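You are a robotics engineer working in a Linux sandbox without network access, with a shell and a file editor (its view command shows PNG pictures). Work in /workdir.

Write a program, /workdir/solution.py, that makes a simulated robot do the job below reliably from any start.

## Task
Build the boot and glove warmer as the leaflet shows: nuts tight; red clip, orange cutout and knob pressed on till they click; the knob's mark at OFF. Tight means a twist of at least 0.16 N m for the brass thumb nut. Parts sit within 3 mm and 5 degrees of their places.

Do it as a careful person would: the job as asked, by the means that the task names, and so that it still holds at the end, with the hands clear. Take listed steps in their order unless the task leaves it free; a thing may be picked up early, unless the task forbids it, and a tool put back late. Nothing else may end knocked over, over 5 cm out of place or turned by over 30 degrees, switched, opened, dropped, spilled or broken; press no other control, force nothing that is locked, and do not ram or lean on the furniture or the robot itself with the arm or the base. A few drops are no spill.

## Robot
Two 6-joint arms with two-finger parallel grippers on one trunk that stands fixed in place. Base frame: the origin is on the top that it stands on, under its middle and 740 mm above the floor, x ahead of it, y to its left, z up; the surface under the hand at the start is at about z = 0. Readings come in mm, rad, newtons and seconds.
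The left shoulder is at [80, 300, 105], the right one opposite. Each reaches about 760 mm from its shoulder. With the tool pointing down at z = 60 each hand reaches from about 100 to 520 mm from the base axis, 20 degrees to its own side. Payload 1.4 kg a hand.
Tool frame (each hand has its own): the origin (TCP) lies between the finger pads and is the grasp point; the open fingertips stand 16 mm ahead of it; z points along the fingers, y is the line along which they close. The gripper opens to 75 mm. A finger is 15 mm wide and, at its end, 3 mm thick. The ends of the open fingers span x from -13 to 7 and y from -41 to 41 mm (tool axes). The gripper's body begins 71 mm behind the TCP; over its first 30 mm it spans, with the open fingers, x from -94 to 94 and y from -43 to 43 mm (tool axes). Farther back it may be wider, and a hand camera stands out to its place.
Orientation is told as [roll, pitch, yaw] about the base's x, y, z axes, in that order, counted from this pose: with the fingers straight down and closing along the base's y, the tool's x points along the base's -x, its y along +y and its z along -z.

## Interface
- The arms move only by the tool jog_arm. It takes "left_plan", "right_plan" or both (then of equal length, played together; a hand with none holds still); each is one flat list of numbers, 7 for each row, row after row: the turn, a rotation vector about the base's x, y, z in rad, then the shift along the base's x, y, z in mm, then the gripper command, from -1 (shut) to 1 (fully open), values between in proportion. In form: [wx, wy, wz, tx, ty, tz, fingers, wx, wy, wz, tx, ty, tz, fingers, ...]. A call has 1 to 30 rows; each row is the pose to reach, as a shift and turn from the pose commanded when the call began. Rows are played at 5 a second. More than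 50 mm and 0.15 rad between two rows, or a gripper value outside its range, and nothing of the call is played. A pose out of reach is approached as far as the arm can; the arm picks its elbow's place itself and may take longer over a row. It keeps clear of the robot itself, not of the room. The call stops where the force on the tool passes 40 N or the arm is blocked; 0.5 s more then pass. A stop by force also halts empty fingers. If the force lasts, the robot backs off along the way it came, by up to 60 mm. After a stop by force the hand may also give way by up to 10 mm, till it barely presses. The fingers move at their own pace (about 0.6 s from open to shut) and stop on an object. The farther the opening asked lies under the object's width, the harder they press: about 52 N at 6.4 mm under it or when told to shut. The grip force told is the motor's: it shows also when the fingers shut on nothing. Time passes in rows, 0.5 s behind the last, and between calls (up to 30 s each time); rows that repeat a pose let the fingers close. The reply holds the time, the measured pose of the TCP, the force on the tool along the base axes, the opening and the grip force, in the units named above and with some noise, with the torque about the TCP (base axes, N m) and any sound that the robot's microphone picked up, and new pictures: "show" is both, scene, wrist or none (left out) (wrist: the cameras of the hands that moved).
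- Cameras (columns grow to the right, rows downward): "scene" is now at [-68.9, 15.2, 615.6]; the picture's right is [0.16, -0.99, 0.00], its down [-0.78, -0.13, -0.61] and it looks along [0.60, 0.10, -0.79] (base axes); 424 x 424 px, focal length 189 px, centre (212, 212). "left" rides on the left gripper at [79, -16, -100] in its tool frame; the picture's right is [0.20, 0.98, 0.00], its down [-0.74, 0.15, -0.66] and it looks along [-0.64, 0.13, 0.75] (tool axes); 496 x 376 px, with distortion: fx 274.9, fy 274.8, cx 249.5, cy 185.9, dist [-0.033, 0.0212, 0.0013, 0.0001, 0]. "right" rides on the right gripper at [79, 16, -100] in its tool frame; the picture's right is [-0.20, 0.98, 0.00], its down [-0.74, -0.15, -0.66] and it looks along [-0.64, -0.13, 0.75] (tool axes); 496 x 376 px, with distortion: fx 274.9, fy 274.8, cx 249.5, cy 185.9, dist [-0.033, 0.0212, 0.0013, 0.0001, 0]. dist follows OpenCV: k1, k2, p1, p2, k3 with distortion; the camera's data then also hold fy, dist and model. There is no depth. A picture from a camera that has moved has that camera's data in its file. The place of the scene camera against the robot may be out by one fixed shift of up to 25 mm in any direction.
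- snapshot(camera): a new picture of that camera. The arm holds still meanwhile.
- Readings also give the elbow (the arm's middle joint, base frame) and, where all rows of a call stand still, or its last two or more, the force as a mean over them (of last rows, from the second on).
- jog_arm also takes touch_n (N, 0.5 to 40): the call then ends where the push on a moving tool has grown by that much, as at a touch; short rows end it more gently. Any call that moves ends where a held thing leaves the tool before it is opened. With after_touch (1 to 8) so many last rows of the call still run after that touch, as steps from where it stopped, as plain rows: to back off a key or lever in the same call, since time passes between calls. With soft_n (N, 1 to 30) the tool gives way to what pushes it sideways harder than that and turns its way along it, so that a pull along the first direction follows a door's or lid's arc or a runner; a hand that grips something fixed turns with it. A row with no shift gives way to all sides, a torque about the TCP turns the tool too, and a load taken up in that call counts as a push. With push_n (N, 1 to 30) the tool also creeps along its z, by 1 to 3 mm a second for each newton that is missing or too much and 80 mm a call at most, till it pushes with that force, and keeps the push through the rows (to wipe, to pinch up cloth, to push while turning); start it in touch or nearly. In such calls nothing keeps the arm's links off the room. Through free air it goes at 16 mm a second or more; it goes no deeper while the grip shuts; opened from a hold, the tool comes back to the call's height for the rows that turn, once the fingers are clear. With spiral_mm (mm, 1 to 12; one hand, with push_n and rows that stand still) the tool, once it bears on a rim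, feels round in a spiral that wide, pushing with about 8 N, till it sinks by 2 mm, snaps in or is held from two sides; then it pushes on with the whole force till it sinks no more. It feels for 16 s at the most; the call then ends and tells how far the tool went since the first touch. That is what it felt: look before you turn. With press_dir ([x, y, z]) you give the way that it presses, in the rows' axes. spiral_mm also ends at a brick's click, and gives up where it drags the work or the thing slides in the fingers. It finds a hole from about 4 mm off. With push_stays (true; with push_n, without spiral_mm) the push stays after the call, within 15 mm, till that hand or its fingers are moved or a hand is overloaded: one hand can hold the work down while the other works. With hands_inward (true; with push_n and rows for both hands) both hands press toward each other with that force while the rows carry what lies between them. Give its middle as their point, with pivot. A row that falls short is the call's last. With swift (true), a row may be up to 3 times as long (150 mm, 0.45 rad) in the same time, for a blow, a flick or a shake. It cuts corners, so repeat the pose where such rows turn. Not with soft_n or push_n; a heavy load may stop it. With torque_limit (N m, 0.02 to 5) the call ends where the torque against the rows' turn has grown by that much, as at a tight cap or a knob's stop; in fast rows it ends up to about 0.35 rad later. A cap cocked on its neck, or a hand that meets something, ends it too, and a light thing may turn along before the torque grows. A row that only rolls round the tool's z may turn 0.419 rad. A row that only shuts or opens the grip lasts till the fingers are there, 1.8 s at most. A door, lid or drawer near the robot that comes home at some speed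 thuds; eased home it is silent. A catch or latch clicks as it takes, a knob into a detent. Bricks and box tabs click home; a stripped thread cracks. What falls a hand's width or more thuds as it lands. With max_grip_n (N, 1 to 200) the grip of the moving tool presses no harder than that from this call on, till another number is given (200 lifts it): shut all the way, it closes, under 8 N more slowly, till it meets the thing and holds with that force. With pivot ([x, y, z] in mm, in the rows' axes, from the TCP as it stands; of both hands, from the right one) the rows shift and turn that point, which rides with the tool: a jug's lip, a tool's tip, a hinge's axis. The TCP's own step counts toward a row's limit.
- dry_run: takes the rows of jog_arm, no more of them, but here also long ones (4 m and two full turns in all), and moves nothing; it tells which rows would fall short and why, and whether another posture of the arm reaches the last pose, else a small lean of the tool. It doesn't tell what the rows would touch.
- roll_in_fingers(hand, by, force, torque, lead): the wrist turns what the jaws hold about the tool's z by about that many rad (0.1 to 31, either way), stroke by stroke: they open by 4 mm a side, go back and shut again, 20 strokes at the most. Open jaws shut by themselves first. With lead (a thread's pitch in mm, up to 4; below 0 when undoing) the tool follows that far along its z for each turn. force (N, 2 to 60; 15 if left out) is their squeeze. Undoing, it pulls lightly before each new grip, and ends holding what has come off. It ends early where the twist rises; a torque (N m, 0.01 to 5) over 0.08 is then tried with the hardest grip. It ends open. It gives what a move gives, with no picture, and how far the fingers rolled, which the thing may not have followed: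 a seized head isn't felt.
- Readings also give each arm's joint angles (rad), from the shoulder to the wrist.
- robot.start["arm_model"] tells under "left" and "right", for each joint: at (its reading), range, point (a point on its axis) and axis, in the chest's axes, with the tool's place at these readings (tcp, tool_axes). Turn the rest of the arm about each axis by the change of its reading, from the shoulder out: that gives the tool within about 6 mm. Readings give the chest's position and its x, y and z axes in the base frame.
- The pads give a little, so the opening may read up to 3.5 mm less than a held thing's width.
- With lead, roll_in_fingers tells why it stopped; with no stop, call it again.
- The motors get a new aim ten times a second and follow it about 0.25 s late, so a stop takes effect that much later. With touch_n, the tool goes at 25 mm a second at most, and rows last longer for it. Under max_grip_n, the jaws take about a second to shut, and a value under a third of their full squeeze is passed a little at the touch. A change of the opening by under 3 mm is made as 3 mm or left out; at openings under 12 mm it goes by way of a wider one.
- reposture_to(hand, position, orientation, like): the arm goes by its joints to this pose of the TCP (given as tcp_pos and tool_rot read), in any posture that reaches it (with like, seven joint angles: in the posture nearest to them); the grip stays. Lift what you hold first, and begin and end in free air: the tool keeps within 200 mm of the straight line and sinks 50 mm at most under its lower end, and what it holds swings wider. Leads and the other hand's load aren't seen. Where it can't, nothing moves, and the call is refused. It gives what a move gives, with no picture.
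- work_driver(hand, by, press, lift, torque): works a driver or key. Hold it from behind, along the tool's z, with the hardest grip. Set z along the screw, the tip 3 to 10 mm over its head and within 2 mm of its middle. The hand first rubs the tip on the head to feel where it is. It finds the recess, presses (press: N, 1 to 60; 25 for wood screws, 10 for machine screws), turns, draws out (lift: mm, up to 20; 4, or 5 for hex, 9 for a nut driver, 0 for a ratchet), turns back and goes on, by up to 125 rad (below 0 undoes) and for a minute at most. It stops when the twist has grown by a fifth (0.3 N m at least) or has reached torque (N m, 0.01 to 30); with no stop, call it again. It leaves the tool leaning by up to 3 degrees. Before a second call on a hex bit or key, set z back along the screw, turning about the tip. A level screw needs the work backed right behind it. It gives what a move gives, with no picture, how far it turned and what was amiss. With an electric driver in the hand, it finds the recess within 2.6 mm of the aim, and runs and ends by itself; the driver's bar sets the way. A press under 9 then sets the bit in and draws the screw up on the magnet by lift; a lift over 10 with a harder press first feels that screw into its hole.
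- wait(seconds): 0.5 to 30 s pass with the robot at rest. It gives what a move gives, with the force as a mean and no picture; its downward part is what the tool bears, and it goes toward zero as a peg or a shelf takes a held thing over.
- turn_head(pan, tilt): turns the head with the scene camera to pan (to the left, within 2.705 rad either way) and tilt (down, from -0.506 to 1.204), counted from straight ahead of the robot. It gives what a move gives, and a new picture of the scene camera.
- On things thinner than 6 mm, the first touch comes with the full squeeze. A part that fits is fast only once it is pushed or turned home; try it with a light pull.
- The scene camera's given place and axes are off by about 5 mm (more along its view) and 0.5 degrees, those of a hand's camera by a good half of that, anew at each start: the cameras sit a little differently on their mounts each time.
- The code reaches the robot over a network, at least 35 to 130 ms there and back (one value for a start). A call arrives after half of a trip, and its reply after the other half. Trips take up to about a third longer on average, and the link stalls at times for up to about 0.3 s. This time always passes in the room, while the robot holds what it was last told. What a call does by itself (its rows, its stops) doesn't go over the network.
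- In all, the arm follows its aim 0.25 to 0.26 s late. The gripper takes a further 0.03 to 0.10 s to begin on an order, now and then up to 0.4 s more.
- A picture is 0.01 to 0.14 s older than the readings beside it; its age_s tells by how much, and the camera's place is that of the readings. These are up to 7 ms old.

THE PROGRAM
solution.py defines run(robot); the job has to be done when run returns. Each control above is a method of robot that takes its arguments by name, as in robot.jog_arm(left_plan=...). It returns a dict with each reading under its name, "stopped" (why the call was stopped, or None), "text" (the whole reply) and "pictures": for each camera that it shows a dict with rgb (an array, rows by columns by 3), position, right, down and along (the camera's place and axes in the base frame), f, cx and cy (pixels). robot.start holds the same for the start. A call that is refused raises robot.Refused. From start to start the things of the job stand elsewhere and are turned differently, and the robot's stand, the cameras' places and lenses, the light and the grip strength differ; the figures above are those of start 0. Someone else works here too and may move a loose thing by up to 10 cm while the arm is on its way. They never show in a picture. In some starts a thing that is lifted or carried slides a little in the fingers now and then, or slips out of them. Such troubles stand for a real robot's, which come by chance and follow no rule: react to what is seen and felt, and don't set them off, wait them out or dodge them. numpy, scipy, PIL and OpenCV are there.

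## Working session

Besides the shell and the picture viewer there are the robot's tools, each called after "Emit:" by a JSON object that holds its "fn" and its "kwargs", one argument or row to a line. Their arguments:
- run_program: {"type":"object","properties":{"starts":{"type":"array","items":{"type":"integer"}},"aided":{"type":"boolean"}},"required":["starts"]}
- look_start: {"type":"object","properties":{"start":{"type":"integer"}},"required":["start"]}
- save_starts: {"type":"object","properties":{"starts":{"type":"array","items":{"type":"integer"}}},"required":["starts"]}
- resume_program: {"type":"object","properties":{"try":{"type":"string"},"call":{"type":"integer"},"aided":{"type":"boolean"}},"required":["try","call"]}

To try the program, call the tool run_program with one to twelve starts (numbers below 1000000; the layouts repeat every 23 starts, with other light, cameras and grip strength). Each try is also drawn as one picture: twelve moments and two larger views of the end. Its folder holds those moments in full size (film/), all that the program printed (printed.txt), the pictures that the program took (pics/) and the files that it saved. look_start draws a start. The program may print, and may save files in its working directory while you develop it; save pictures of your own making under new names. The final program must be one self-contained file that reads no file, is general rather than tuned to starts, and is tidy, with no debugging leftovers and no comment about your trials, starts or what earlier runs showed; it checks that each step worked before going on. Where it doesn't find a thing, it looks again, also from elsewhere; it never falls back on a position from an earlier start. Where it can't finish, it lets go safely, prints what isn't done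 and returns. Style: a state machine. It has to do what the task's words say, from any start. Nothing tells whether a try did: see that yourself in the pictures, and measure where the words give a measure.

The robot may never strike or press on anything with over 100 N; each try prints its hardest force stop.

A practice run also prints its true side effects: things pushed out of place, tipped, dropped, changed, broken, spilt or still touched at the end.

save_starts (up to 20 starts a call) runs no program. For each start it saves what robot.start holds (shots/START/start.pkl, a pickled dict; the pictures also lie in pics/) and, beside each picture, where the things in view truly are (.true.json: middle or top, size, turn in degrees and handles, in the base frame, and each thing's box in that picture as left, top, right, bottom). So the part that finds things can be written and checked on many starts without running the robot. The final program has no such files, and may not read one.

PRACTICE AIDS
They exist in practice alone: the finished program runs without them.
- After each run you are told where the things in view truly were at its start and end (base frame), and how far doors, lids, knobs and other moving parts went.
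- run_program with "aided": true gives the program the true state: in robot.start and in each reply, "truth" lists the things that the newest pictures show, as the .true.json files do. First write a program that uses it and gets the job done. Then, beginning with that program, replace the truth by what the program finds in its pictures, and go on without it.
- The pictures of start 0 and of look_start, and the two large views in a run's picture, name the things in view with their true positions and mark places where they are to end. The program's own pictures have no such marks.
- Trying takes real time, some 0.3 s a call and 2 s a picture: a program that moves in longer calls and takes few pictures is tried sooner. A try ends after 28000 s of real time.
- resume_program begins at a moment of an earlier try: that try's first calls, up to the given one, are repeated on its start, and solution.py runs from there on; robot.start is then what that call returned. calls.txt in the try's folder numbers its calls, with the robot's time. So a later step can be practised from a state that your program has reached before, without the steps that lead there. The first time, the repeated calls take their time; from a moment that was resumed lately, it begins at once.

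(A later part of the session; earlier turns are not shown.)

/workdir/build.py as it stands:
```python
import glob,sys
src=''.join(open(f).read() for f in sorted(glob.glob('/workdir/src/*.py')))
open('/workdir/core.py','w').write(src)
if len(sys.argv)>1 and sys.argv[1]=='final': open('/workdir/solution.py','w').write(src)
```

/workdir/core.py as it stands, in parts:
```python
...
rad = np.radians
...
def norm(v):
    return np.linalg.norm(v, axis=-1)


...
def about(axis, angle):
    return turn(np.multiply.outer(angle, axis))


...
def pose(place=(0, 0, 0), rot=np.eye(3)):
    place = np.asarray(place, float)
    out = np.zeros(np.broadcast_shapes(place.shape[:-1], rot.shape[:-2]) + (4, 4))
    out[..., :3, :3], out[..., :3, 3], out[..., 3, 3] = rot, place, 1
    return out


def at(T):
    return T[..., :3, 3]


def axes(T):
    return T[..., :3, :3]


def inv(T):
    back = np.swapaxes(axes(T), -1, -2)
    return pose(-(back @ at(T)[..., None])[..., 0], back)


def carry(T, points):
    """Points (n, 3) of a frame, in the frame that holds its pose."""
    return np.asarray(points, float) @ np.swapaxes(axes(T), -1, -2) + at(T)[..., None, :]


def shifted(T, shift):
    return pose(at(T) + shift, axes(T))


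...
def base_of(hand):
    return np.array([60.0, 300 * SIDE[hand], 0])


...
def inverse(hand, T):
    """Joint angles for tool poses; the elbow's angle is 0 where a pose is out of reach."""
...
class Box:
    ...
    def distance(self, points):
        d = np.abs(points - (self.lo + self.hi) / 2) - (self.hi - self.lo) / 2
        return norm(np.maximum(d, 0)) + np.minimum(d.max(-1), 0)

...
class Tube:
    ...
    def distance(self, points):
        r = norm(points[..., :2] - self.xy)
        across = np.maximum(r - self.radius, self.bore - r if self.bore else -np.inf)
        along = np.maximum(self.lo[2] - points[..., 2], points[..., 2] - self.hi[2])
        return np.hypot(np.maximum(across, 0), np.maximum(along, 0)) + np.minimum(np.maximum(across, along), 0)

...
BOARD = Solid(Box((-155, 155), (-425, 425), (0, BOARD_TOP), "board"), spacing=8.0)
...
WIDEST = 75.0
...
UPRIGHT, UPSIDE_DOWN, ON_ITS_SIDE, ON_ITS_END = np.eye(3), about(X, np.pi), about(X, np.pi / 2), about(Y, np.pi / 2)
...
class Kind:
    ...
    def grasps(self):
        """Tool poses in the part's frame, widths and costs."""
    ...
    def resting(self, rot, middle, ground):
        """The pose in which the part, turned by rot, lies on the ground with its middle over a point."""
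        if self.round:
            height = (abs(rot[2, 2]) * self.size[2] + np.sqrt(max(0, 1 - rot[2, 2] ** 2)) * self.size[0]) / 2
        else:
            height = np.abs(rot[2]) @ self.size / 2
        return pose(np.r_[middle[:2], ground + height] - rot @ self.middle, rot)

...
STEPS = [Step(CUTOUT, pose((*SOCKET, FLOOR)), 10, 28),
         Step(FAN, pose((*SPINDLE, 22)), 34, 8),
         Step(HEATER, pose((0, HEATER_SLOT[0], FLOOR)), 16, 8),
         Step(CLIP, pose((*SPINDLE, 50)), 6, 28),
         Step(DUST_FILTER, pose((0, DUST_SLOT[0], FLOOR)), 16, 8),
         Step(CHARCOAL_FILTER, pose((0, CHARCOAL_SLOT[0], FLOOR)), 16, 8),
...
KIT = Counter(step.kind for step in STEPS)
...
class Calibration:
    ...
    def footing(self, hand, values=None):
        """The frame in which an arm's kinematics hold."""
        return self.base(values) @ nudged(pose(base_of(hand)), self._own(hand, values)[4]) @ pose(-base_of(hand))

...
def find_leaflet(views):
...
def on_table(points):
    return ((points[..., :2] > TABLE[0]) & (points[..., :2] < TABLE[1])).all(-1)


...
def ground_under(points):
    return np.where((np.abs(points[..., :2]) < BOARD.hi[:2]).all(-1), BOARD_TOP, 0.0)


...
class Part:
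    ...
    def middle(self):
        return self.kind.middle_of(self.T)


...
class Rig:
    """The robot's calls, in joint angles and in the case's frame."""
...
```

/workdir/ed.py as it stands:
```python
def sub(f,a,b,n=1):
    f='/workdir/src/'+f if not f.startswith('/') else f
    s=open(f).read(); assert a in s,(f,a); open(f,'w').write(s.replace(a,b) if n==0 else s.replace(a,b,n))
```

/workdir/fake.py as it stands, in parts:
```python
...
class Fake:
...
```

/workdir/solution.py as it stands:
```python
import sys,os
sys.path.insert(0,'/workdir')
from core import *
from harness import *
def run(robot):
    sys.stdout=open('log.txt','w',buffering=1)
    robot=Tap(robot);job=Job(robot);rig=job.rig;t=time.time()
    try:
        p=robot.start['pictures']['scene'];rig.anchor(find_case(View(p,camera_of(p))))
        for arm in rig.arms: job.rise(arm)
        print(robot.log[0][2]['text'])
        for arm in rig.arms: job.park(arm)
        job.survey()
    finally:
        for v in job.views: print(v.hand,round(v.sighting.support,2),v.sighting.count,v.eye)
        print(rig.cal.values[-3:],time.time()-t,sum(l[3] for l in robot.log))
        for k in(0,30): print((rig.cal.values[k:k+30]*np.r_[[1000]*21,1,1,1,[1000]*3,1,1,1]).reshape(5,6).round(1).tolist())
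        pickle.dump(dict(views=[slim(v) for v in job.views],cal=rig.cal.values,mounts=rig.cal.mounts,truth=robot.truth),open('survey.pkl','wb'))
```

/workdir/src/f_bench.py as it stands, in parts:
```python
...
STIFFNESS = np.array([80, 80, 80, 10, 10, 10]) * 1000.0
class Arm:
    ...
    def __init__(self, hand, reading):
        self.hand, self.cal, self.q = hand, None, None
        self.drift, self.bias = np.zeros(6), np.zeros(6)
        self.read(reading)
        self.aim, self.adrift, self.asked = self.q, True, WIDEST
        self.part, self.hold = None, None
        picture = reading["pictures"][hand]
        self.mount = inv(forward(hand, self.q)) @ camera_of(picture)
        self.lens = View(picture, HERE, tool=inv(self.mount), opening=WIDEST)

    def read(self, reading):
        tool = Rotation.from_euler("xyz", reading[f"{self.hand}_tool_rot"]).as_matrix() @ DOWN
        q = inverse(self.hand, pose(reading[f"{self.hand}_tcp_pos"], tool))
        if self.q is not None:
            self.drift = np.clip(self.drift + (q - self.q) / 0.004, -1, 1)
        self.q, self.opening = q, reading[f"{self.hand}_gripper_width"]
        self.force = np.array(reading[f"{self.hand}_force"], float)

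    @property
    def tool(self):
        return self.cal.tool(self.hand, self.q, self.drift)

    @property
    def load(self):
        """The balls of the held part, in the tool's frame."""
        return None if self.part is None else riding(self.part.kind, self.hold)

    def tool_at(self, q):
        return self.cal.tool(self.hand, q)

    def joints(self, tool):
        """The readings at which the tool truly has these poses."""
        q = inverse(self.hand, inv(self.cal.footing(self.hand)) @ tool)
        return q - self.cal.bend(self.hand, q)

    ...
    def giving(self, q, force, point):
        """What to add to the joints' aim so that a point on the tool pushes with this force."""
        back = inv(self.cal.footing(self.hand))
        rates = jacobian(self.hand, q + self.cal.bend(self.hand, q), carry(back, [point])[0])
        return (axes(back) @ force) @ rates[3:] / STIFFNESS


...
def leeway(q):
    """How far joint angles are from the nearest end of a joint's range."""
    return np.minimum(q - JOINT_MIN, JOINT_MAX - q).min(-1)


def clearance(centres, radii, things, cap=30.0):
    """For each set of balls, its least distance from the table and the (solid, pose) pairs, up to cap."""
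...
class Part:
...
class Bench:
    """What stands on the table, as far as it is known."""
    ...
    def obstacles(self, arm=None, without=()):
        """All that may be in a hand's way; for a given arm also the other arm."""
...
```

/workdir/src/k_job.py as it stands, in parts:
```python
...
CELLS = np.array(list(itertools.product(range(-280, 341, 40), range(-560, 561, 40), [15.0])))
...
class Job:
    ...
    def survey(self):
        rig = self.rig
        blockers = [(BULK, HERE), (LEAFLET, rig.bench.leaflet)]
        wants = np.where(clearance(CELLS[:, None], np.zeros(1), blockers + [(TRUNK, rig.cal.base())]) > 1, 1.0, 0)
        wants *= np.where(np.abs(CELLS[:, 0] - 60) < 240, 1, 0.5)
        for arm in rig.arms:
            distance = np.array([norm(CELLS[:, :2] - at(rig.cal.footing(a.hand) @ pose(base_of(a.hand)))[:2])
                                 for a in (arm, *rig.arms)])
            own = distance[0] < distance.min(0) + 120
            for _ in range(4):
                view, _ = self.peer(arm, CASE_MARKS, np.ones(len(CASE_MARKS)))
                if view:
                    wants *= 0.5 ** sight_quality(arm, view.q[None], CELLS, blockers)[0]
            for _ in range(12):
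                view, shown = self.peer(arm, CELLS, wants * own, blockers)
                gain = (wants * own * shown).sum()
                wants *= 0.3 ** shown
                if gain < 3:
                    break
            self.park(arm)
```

```bash
cd /workdir && cat > src/g_plan.py <<'E'


# ---------------------------------------------------------------- choosing grasps and where to change them

BACK = 40.0
LIFT = 30.0


def backed(tool, distance):
    return tool @ pose((0, 0, -distance))


@dataclass(eq=False)
class Spot:
    """A pose for a part: where it lies, where it may be set down to be taken anew, or its seat."""
    T: np.ndarray
    step: Step = None
    toll: float = 0.0

    @property
    def lift(self):
        return self.step.depth + 20 if self.step else LIFT

    @property
    def back(self):
        return 0.75 * BACK if self.step else BACK

    def opening(self, width):
        return min(WIDEST, width + (7 if self.step else 13))


@dataclass
class Plan:
    """The next transfer of a part: the tool's pose on the part, and the part's poses at its start and end."""
    cost: float
    arm: Arm
    grasp: np.ndarray
    width: float
    source: Spot
    target: Spot


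class Planner:
    """Finds the cheapest chain of transfers that takes a part to its seat."""
    TRANSFER = 2.5

    def __init__(self, bench, part, least=0.8):
        self.bench, self.part, self.kind, self.least = bench, part, part.kind, least
        self.grasps, self.widths, self.prices = self.kind.grasps
        self.things = bench.obstacles(without=[part])
        self.holder = next((arm for arm in bench.arms if arm.part is part), None)
        if self.holder:
            self.grasps = np.concatenate([[self.kind.alike @ inv(self.holder.hold)], self.grasps])
            self.widths, self.prices = np.r_[self.holder.width, self.widths], np.r_[3.0, self.prices]
        self.spots, self.costs, self.checked = [], [], []

    def add(self, spot, costs=None):
        self.spots.append(spot)
        self.costs.append(np.array([self.reach(arm, spot) for arm in self.bench.arms]) if costs is None else costs)
        self.checked.append(np.full(self.costs[-1].shape, costs is not None))

    def reach(self, arm, spot):
        """What each grasp costs at a spot as far as the joints go."""
        tools = spot.T @ self.grasps
        costs = np.full(tools.shape[:2], np.inf, np.float32)
        usable = (tools[..., 2, 2] < 0.1) & (tools[..., 2, 3] + 79 * tools[..., 2, 0] - 100 * tools[..., 2, 2] > 25)
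        usable[usable] = leeway(inverse(arm.hand, inv(arm.cal.footing(arm.hand)) @ tools[usable])) > 0
        if usable.any():
            tools = tools[usable]
            q = arm.joints(np.array([tools, backed(tools, spot.back), shifted(tools, spot.lift * Z)]))
            room, slant = leeway(q).min(0), 1 + tools[:, 2, 2]
            cost = 1.5 * slant + 0.4 * np.abs(tools[:, 2, 1]) + 0.05 * np.abs(q[0, :, 4:]).sum(1)
            cost += (norm(at(tools)[:, :2] - arm.root[:2]) / 550) ** 4 + 0.3 * np.exp(-room / 0.06)
            if spot.step:
                giving = arm.giving(q[0], -spot.step.push * Z, at(spot.T))
                room = np.minimum(room, leeway(q[0] + giving) + 0.03)
                cost += 1.5 * slant + 4 * norm(giving[:, 3:])
            costs[usable] = np.where(room > 0.035, cost, np.inf)
        return costs

    def check(self, k, side, partner):
        """Adds the cost of tight room to the most promising grasps of one arm at a spot."""
        spot, arm, costs = self.spots[k], self.bench.arms[side], self.costs[k][side]
        rank = np.where(self.checked[k][side], np.inf, costs + partner[:, None])
        best = np.argsort(rank, None)[:min(120, np.isfinite(rank).sum())]
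        families, copies = np.unravel_index(best, rank.shape)
        for width in np.unique(self.widths[families]):
            which = families[self.widths[families] == width], copies[self.widths[families] == width]
            tools = spot.T @ self.grasps[which]
            room = np.full(len(tools), 12.0)
            for back, lift, spare in ((0, 0, 0), (0.3, 0, 0), (0.6, 0, 0), (1, 0, 2), (0, 0.5, 0), (0, 1, 2)):
                alive = room > self.least
                if alive.any():
                    q = arm.joints(shifted(backed(tools[alive], back * spot.back), lift * spot.lift * Z))
                    balls = arm.balls(q, spot.opening(width))
                    room[alive] = np.minimum(room[alive], clearance(*balls, self.things, 12) - spare)
            costs[which] += np.where(room > self.least, 1.5 * np.exp(-room / 3), np.inf)
            self.checked[k][side][which] = True

    def search(self):
        """The first transfer of the cheapest chain from the first spot to the second, or None."""
        def links(k):
            return (best + best[k] + self.prices).min((1, 2)) + self.TRANSFER + (tolls + tolls[k]) / 2

        best, tolls = np.array([costs.min(2) for costs in self.costs]), np.array([spot.toll for spot in self.spots])
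        lengths = np.array([links(k) for k in range(len(best))])
        while True:
            total, after = dijkstra(np.where(np.isfinite(lengths), lengths, 0), indices=1, return_predecessors=True)
            if after[0] < 0:
                return None
            legs, k = [], 0
            while k != 1:
                both = best[k] + best[after[k]] + self.prices
                legs.append((k, after[k], *np.unravel_index(both.argmin(), both.shape)))
                k = after[k]
            open_ends = [(k, other, side) for a, b, side, family in legs for k, other in ((a, b), (b, a))
                         if not self.checked[k][side, family, self.costs[k][side, family].argmin()]]
            if not open_ends:
                break
            for k, other, side in open_ends:
                self.check(k, side, best[other, side] + self.prices)
                best[k] = self.costs[k].min(2)
                lengths[k] = lengths[:, k] = links(k)
        a, b, side, family = legs[0]
        ends = [Spot(self.spots[k].T @ self.kind.alike[self.costs[k][side, family].argmin()], self.spots[k].step)
                for k in (a, b)]
        return Plan(total[0], self.bench.arms[side], self.grasps[family, 0], self.widths[family], *ends)

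    def free_places(self, count):
        """Flat, free places on the table: some that suit each arm and some that suit both."""
        radius = norm(self.kind.size[:2]) / 2 if self.kind.rests == (UPRIGHT,) else self.kind.size.max() / 2
        grid = np.array(list(itertools.product(range(-280, 281, 15), range(-525, 526, 15), [0.0])))
        ground = ground_under(grid[:, None] + (radius + 8) * np.array([X, Y, -X, -Y, X + Y, -X - Y]))
        flat = (np.ptp(ground, axis=1) == 0) & on_table(grid + 70 * (X + Y)) & on_table(grid - 70 * (X + Y))
        grid = grid[flat] + ground[flat, :1] * Z
        others = [(solid, T) for solid, T in self.things if solid is not BOARD]
        room = np.min([solid.distance(carry(inv(T), grid + 12 * Z)) for solid, T in others], 0) - radius
        strain = np.array([np.abs(norm(grid[:, :2] - arm.root[:2]) - 270) / 150 for arm in self.bench.arms]) ** 2
        places = []
        for worth in (*strain, strain.max(0)):
            worth = np.where(room > 14, worth + 2 * np.exp(-room / 30) + norm(grid - self.part.middle) / 800, np.inf)
            for _ in range(count):
                if np.isfinite(worth.min()):
                    places.append(grid[worth.argmin()])
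                    worth[norm(grid - places[-1]) < 60] = np.inf
        return places

    def add_stages(self, rests, count):
        for place, rest in itertools.product(self.free_places(count), rests):
            upright = abs(rest[2, 2]) > 0.9
            alike = len(self.kind.alike)
            yaws = [0] if upright and alike >= 24 else range(0, 180 if alike in (4, 48) else 360, 30)
            toll = (0 if upright else 1.5 if self.kind.round else 0.3) + norm(place - self.part.middle) / 1500
            for yaw in yaws:
                self.add(Spot(self.kind.resting(about(Z, rad(yaw)) @ rest, place, place[2]), toll=toll))

    def plan(self, target):
        """The next transfer on the way to the target spot, or None."""
        held = None
        if self.holder:
            held = np.full((2, *self.grasps.shape[:2]), np.inf, np.float32)
            held[self.bench.arms.index(self.holder), 0, 0] = -3.0
        self.add(Spot(self.part.T), held)
        self.add(target)
        plan = self.search()
        for rests, count, enough in (((UPRIGHT,), 2, 6.0), (self.kind.rests, 2, 16.0), (self.kind.rests[:2], 5, np.inf)):
            if plan is None or plan.cost > enough:
                self.add_stages(rests, count)
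                plan = self.search()
        return plan
E
python3 - <<'E'
from ed import sub
sub('f_bench.py','self.part, self.hold = None, None','self.part, self.hold, self.width = None, None, 0.0')
sub('f_bench.py','''    @property
    def load(self):''','''    @property
    def root(self):
        return carry(self.cal.footing(self.hand), [base_of(self.hand)])[0]

    @property
    def load(self):''')
sub('f_bench.py','''        return (axes(back) @ force) @ rates[3:] / STIFFNESS''','''        return (axes(back) @ force) @ rates[..., 3:, :] / STIFFNESS''')
sub('k_job.py','norm(CELLS[:, :2] - at(rig.cal.footing(a.hand) @ pose(base_of(a.hand)))[:2])\n                                 for','norm(CELLS[:, :2] - a.root[:2]) for')
E
python3 build.py
cat > p1.py <<'E'
import os;os.environ['OPENBLAS_NUM_THREADS']='1'
from data import *
from fake import Fake
import time,sys
K={k.name:k for k in KIT}
def bench_of(s):
    V,cal,t,o=load(s)
    rig=Rig(Fake(0));rig.cal=cal;rig.bench=b=Bench(cal,rig.arms);b.surveyed=True;b.leaflet=find_leaflet(V)
    for a in rig.arms:a.cal=cal
    b.parts=[Part(K[k],T) for k,T in pickle.load(open(f'/tmp/found{s}.pkl','rb'))]
    return b
def tilt(T): return np.degrees(np.arccos(-T[2,2]))
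def go(s,verbose):
    b=bench_of(s);t0=time.time();n=0;out=[]
    for step in STEPS:
        line=[]
        for _ in range(5):
            t=time.time()
            plans=[(Planner(b,p).plan(Spot(step.seat,step)),p) for p in (b.parts if not line else [part]) if p.kind is step.kind and not p.step]
            plans=[x for x in plans if x[0]]
            if not plans: line.append('NONE');part=[p for p in b.parts if p.kind is step.kind and not p.step][0];break
            plan,part=min(plans,key=lambda x:x[0].cost);n+=1
            line.append(f'{plan.arm.hand[0]} c{plan.cost:.1f} w{plan.width:.0f} t{tilt(plan.source.T@plan.grasp):.0f}>{tilt(plan.target.T@plan.grasp):.0f}'+(f' @{at(plan.target.T)[:2].round()}{"" if abs(plan.target.T[2,2])>.9 else "L"}' if not plan.target.step else '')+(f' {time.time()-t:.1f}s' if verbose else ''))
            part.T=plan.target.T
            if plan.target.step: break
        part.T=step.seat;part.step=step
        if verbose: print(step.kind.name,' | '.join(line),flush=True)
        elif 'NONE' in line or len(line)>2 or float(line[0].split()[1][1:])>11: out.append(step.kind.name+': '+' | '.join(line))
    print(s,n,'transfers',f'{time.time()-t0:.0f}s',*['\n    '+o for o in out],flush=True)
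if __name__=='__main__':
    for s in sys.argv[1:]: go(int(s),len(sys.argv)<=3)
E
python3 p1.py 0 1
```

```text
orange cutout r c15.4 w16 t3>0 @[-173. -532.]L 10.9s | r c9.5 w16 t37>53 @[-145. -525.] 1.8s | r c4.3 w16 t15>15 0.7s
fan wheel r c4.0 w56 t15>15 0.3s
heater r c3.7 w24 t8>8 0.2s
red clip r c5.1 w16 t15>15 0.3s
dust filter r c3.5 w12 t7>8 0.3s
charcoal filter r c4.0 w56 t15>15 0.2s
deck l c3.3 w14 t8>8 0.0s
knob r c4.3 w28 t15>15 0.2s
thumb nut r c4.9 w30 t22>23 0.3s
thumb nut r c4.0 w30 t7>8 0.2s
short pipe l c3.4 w26 t8>8 0.5s
short pipe l c4.0 w26 t15>15 0.3s
long pipe l c4.0 w32 t23>23 0.4s
long pipe l c4.9 w32 t30>30 0.2s
yellow nozzle r c4.0 w34 t23>23 0.4s
yellow nozzle r c3.4 w34 t15>15 0.2s
blue nozzle l c4.5 w40 t30>30 0.4s
blue nozzle l c5.3 w40 t38>38 0.1s
0 20 transfers 18s
orange cutout r c15.1 w16 t4>0 @[ -62. -538.]L 10.7s | r c9.4 w16 t37>53 @[-190. -210.] 1.4s | l c4.0 w16 t15>15 0.8s
fan wheel l c3.8 w56 t15>15 0.3s
heater l c4.6 w56 t22>23 0.1s
red clip l c4.2 w16 t8>8 0.3s
dust filter r c5.5 w56 t30>30 0.2s
charcoal filter r c4.8 w56 t22>23 0.1s
deck l c3.1 w14 t8>8 0.0s
knob l c4.2 w28 t0>0 0.2s
thumb nut l c4.5 w30 t15>15 0.4s
thumb nut r c4.8 w30 t23>23 0.2s
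short pipe l c3.3 w26 t8>8 0.4s
short pipe l c4.5 w26 t8>8 0.2s
long pipe l c4.4 w32 t23>23 3.1s
long pipe l c7.6 w32 t45>45 0.2s
yellow nozzle l c3.6 w34 t15>15 0.6s
yellow nozzle l c4.5 w34 t25>23 0.3s
blue nozzle l c4.4 w40 t30>30 0.4s
blue nozzle l c4.6 w40 t30>30 0.2s
1 20 transfers 20s
```

```bash
cd /workdir && sed -i 's/on_table(grid + 70 \* (X + Y)) \& on_table(grid - 70 \* (X + Y))/on_table(grid + 100 * (X + Y)) \& on_table(grid - 100 * (X + Y))/' src/g_plan.py && python3 build.py && (python3 p1.py 2 3 4 5 6 7 8 9 10 11 12 > /tmp/a.txt 2>&1 &  python3 p1.py 13 14 15 16 17 18 19 20 21 22 > /tmp/b.txt 2>&1; wait); cat /tmp/a.txt /tmp/b.txt
```

```text
/workdir/p1.py:12: RuntimeWarning: invalid value encountered in arccos
  def tilt(T): return np.degrees(np.arccos(-T[2,2]))
2 20 transfers 20s 
    orange cutout: r c15.8 w16 t3>0 @[  20. -330.]L | r c9.6 w16 t37>53 @[-205.  -60.] | l c4.1 w16 tnan>nan
3 22 transfers 34s 
    orange cutout: r c15.9 w16 t5>0 @[  12. -272.]L | r c10.0 w16 t37>53 @[-205. -105.] | l c4.1 w16 t15>15 
    dust filter: r c12.3 w56 t0>0 @[ -70. -472.]L | r c8.3 w56 t37>53 @[ -70. -495.] | r c3.5 w12 t8>8
4 21 transfers 16s 
    orange cutout: r c16.0 w16 t8>0 @[-293. -382.]L | r c9.2 w16 t37>53 @[-280. -375.] | r c4.0 w16 t15>15
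5 19 transfers 7s
6 22 transfers 28s 
    orange cutout: r c15.2 w16 t6>0 @[  -2. -347.]L | r c9.4 w16 t37>53 @[-190. -195.] | l c4.0 w16 t15>15
7 21 transfers 23s 
    orange cutout: r c15.5 w16 t1>0 @[ -62. -482.]L | r c9.4 w16 t37>53 @[-190. -210.] | l c4.0 w16 t15>15
8 23 transfers 29s 
    orange cutout: r c16.1 w16 t0>0 @[-198. -257.]L | r c9.3 w16 t37>53 @[-190. -210.] | l c4.0 w16 t15>15
9 20 transfers 20s 
    orange cutout: r c15.2 w16 t8>8 @[ -78. -482.]L | r c9.3 w16 t37>53 @[ -85. -495.] | r c4.1 w16 t0>0
10 21 transfers 23s 
    orange cutout: r c15.2 w16 t8>15 @[-203. -218.]L | r c9.3 w16 t37>53 @[-190. -210.] | l c4.0 w16 t15>15
11 20 transfers 29s 
    orange cutout: r c15.2 w16 t7>0 @[-177. -262.]L | r c9.3 w16 t37>53 @[-190. -210.] | l c4.0 w16 t15>15 
    dust filter: NONE
12 22 transfers 12s
13 20 transfers 20s 
    orange cutout: r c15.8 w16 t6>0 @[-220. -270.]L | r c9.1 w16 t37>53 @[-130. -285.] | l c4.2 w16 t15>15
14 20 transfers 20s 
    orange cutout: r c14.9 w16 t4>0 @[-145. -210.]L | r c9.1 w16 t37>53 @[-130. -195.] | l c4.0 w16 t15>15
/workdir/p1.py:12: RuntimeWarning: invalid value encountered in arccos
  def tilt(T): return np.degrees(np.arccos(-T[2,2]))
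15 23 transfers 26s 
    orange cutout: r c15.0 w16 t14>0 @[ -40. -480.]L | r c9.4 w16 t37>53 @[-190. -210.] | l c3.9 w16 t15>15
16 19 transfers 27s 
    orange cutout: r c14.8 w16 t5>0 @[ -85. -300.]L | r c8.9 w16 t45>45 @[-190. -210.] | l c4.0 w16 t15>15 
    short pipe: NONE
17 19 transfers 17s 
    short pipe: NONE
18 21 transfers 22s 
    orange cutout: r c15.2 w16 t10>0 @[-205. -195.]L | r c9.1 w16 t37>53 @[-130. -195.] | l c4.2 w16 t15>15
19 21 transfers 22s 
    orange cutout: r c14.8 w16 t1>0 @[ -40. -480.]L | r c9.5 w16 t37>53 @[-205. -105.] | l c4.1 w16 t15>15
20 21 transfers 24s 
    orange cutout: r c15.3 w16 t11>0 @[ -70. -360.]L | r c9.0 w16 t45>45 @[-190. -225.] | l c4.0 w16 t15>15
21 17 transfers 12s 
    orange cutout: NONE
22 21 transfers 27s 
    orange cutout: r c14.7 w16 t0>0 @[ -32. -482.]L | r c9.5 w16 t37>53 @[-190. -210.] | l c4.1 w16 t15>15
```

```bash
cd /workdir && cat > p2.py <<'E'
from p1 import *
for s,name in((11,'dust filter'),(16,'short pipe'),(17,'short pipe'),(21,'orange cutout')):
    b=bench_of(s)
    for st in STEPS:
        if st.kind.name==name:break
        p=[p for p in b.parts if p.kind is st.kind and not p.step][0];p.step=st;p.T=st.seat
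    for p in b.parts:
        if p.kind.name==name:
            P=Planner(b,p);P.add(Spot(p.T));print(s,name,p.middle.round(),'axis',p.T[:3,2],'x',p.T[:3,0],[norm(p.middle[:2]-a.root[:2]).round() for a in b.arms],np.isfinite(P.costs[0]).sum((1,2)))
            P.least=-20
            for side in(0,1):
                while (np.isfinite(P.costs[0][side])&~P.checked[0][side]).any():P.check(0,side,P.prices)
            c=P.costs[0]
            if np.isfinite(c).any():
                side,f,k=np.unravel_index(c.argmin(),c.shape);tool=p.T@P.grasps[f,k];print('  best',c.min(),side,tilt(tool),P.widths[f])
            print('  near',[(o.kind.name,round(float(p.kind.solid.distance(carry(inv(p.T)@o.T,o.kind.solid.balls[:,:3])).min()))) for o in b.parts if o is not p and norm(o.middle-p.middle)<130])
E
python3 p2.py
```

```text
11 dust filter [  99. -460.    9.] axis [ 0.02 -1.    0.  ] x [ 0.99  0.02 -0.15] [np.float64(663.0), np.float64(388.0)] [ 30 248]
  best 2.273552 1 23.915117477348232 56
  near [('charcoal filter', -1), ('thumb nut', 41), ('thumb nut', 58)]
16 short pipe [110. 119.  51.] axis [ 0. -0.  1.] x [-0.89  0.46  0.  ] [np.float64(396.0), np.float64(737.0)] [1258    5]
  best 0.33051503 0 7.499563237441654 26
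  near [('blue nozzle', 57), ('fan wheel', 83), ('thumb nut', 83), ('red clip', 103), ('orange cutout', 106)]
16 short pipe [125. 470.  13.] axis [-0.03  1.    0.  ] x [-1.   -0.03 -0.06] [np.float64(554.0), np.float64(1058.0)] [765   0]
  best 7.5235825 0 37.657864875174894 26
  near []
17 short pipe [121. -11.  51.] axis [-0.  0.  1.] x [-0.66  0.75 -0.  ] [np.float64(432.0), np.float64(635.0)] [988 177]
  best 0.4631262 0 7.501786699193063 26
  near [('deck', 28), ('dust filter', 82), ('heater', 80), ('orange cutout', 48)]
17 short pipe [168. 333.  45.] axis [ 0. -0.  1.] x [-0.49  0.87  0.  ] [np.float64(522.0), np.float64(950.0)] [584   0]
  best 3.2564654 0 45.00014346983 26
  near [('long pipe', 88), ('long pipe', 21)]
21 orange cutout [ 166. -425.    8.] axis [-0.36 -0.93  0.  ] x [ 0.91 -0.35 -0.22] [np.float64(1023.0), np.float64(555.0)] [  0 885]
  best 2.8294883 1 17.221403157145033 16
  near [('dust filter', 57), ('charcoal filter', 28), ('thumb nut', 79)]
```

```bash
cd /workdir && cat > p2.py <<'E'
from p1 import *
for s,name,k in((11,'dust filter',0),(16,'short pipe',1),(17,'short pipe',1),(21,'orange cutout',0)):
    b=bench_of(s)
    for st in STEPS:
        if st.kind.name==name:break
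        p=[p for p in b.parts if p.kind is st.kind and not p.step][0];p.step=st;p.T=st.seat
    p=[p for p in b.parts if p.kind.name==name][k]
    P=Planner(b,p);P.add(Spot(p.T));print(s,name,p.middle.round(),at(b.leaflet))
    names={id(CASE):'case',id(BOARD):'board',id(PEGS):'pegs',id(LEAFLET):'leaflet',id(ROOM):'room',id(TRUNK):'trunk',**{id(k.solid):k.name for k in KIT}}
    res=[]
    for side in(0,1):
        arm=b.arms[side]
        for f,c in np.argwhere(np.isfinite(P.costs[0][side])):
            tool=p.T@P.grasps[f,c];sp=P.spots[0]
            q=arm.joints(np.array([shifted(backed(tool,a*40),l*30*Z) for a,l in((0,0),(.3,0),(.6,0),(1,0),(0,.5),(0,1))]))
            B=arm.balls(q,sp.opening(P.widths[f]))
            r=[(clearance(*B,[],12).min(),'table')]+[(clearance(*B,[t],12).min(),names[id(t[0])]) for t in P.things]
            res.append((min(r,key=lambda x:x[0]),side,tilt(tool),P.widths[f],(inv(P.grasps[f,0])[:3,3]).round()))
    for r in sorted(res,key=lambda r:-r[0][0])[:4]:print('  ',r)
E
python3 p2.py
```

```text
11 dust filter [  99. -460.    9.] [175.62 -32.8   -0.25]
   ((np.float64(-0.25197285979998174), 'table'), 1, np.float64(31.00581258221459), np.int64(56), array([18., -0.,  5.]))
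   ((np.float64(-0.2519728597999995), 'table'), 1, np.float64(31.005812582214627), np.int64(56), array([-21.,  -0.,  28.]))
   ((np.float64(-0.26855811061176627), 'table'), 1, np.float64(31.00581258221459), np.int64(56), array([28., -0., -1.]))
   ((np.float64(-0.3321755291604589), 'table'), 1, np.float64(23.91511747734826), np.int64(56), array([30., -0., 27.]))
16 short pipe [125. 470.  13.] [168.23   0.37  -0.01]
   ((np.float64(-4.128688519917555), 'table'), 0, np.float64(37.657864875174894), np.int64(26), array([ 59.,  -0., -44.]))
   ((np.float64(-5.637149526405967), 'long pipe'), 0, np.float64(34.453372777317895), np.int64(26), array([74., -0.,  0.]))
   ((np.float64(-6.61032743561606), 'long pipe'), 0, np.float64(37.657864875174894), np.int64(26), array([ 59.,  -0., -36.]))
   ((np.float64(-7.603751017112854), 'table'), 0, np.float64(48.725931522609194), np.int64(26), array([74., -0., 10.]))
17 short pipe [168. 333.  45.] [176.31 -42.9    0.03]
   ((np.float64(1.2641130125134614), 'long pipe'), 0, np.float64(45.00014346983), np.int64(26), array([-55.,  -0.,  64.]))
   ((np.float64(0.9665745353833017), 'leaflet'), 0, np.float64(45.00014346983), np.int64(26), array([-40.,  -0.,  49.]))
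   ((np.float64(-0.1066109891632161), 'long pipe'), 0, np.float64(52.50014346982979), np.int64(26), array([-62.,  -0.,  48.]))
   ((np.float64(-0.550851768498454), 'long pipe'), 0, np.float64(37.50014346983028), np.int64(26), array([-29.,  -0.,  46.]))
21 orange cutout [ 166. -425.    8.] [178.82  48.1    0.02]
   ((np.float64(-0.131139513939728), 'table'), 1, np.float64(17.221403157145033), np.int64(16), array([24., -0., 13.]))
   ((np.float64(-0.13161494730728296), 'table'), 1, np.float64(17.221403157145033), np.int64(16), array([20., -0., 13.]))
   ((np.float64(-0.13239536996804513), 'table'), 1, np.float64(17.221403157145033), np.int64(16), array([14., -0., 13.]))
   ((np.float64(-0.9289228421160163), 'table'), 1, np.float64(18.738447213291245), np.int64(16), array([24., -0., 10.]))
```

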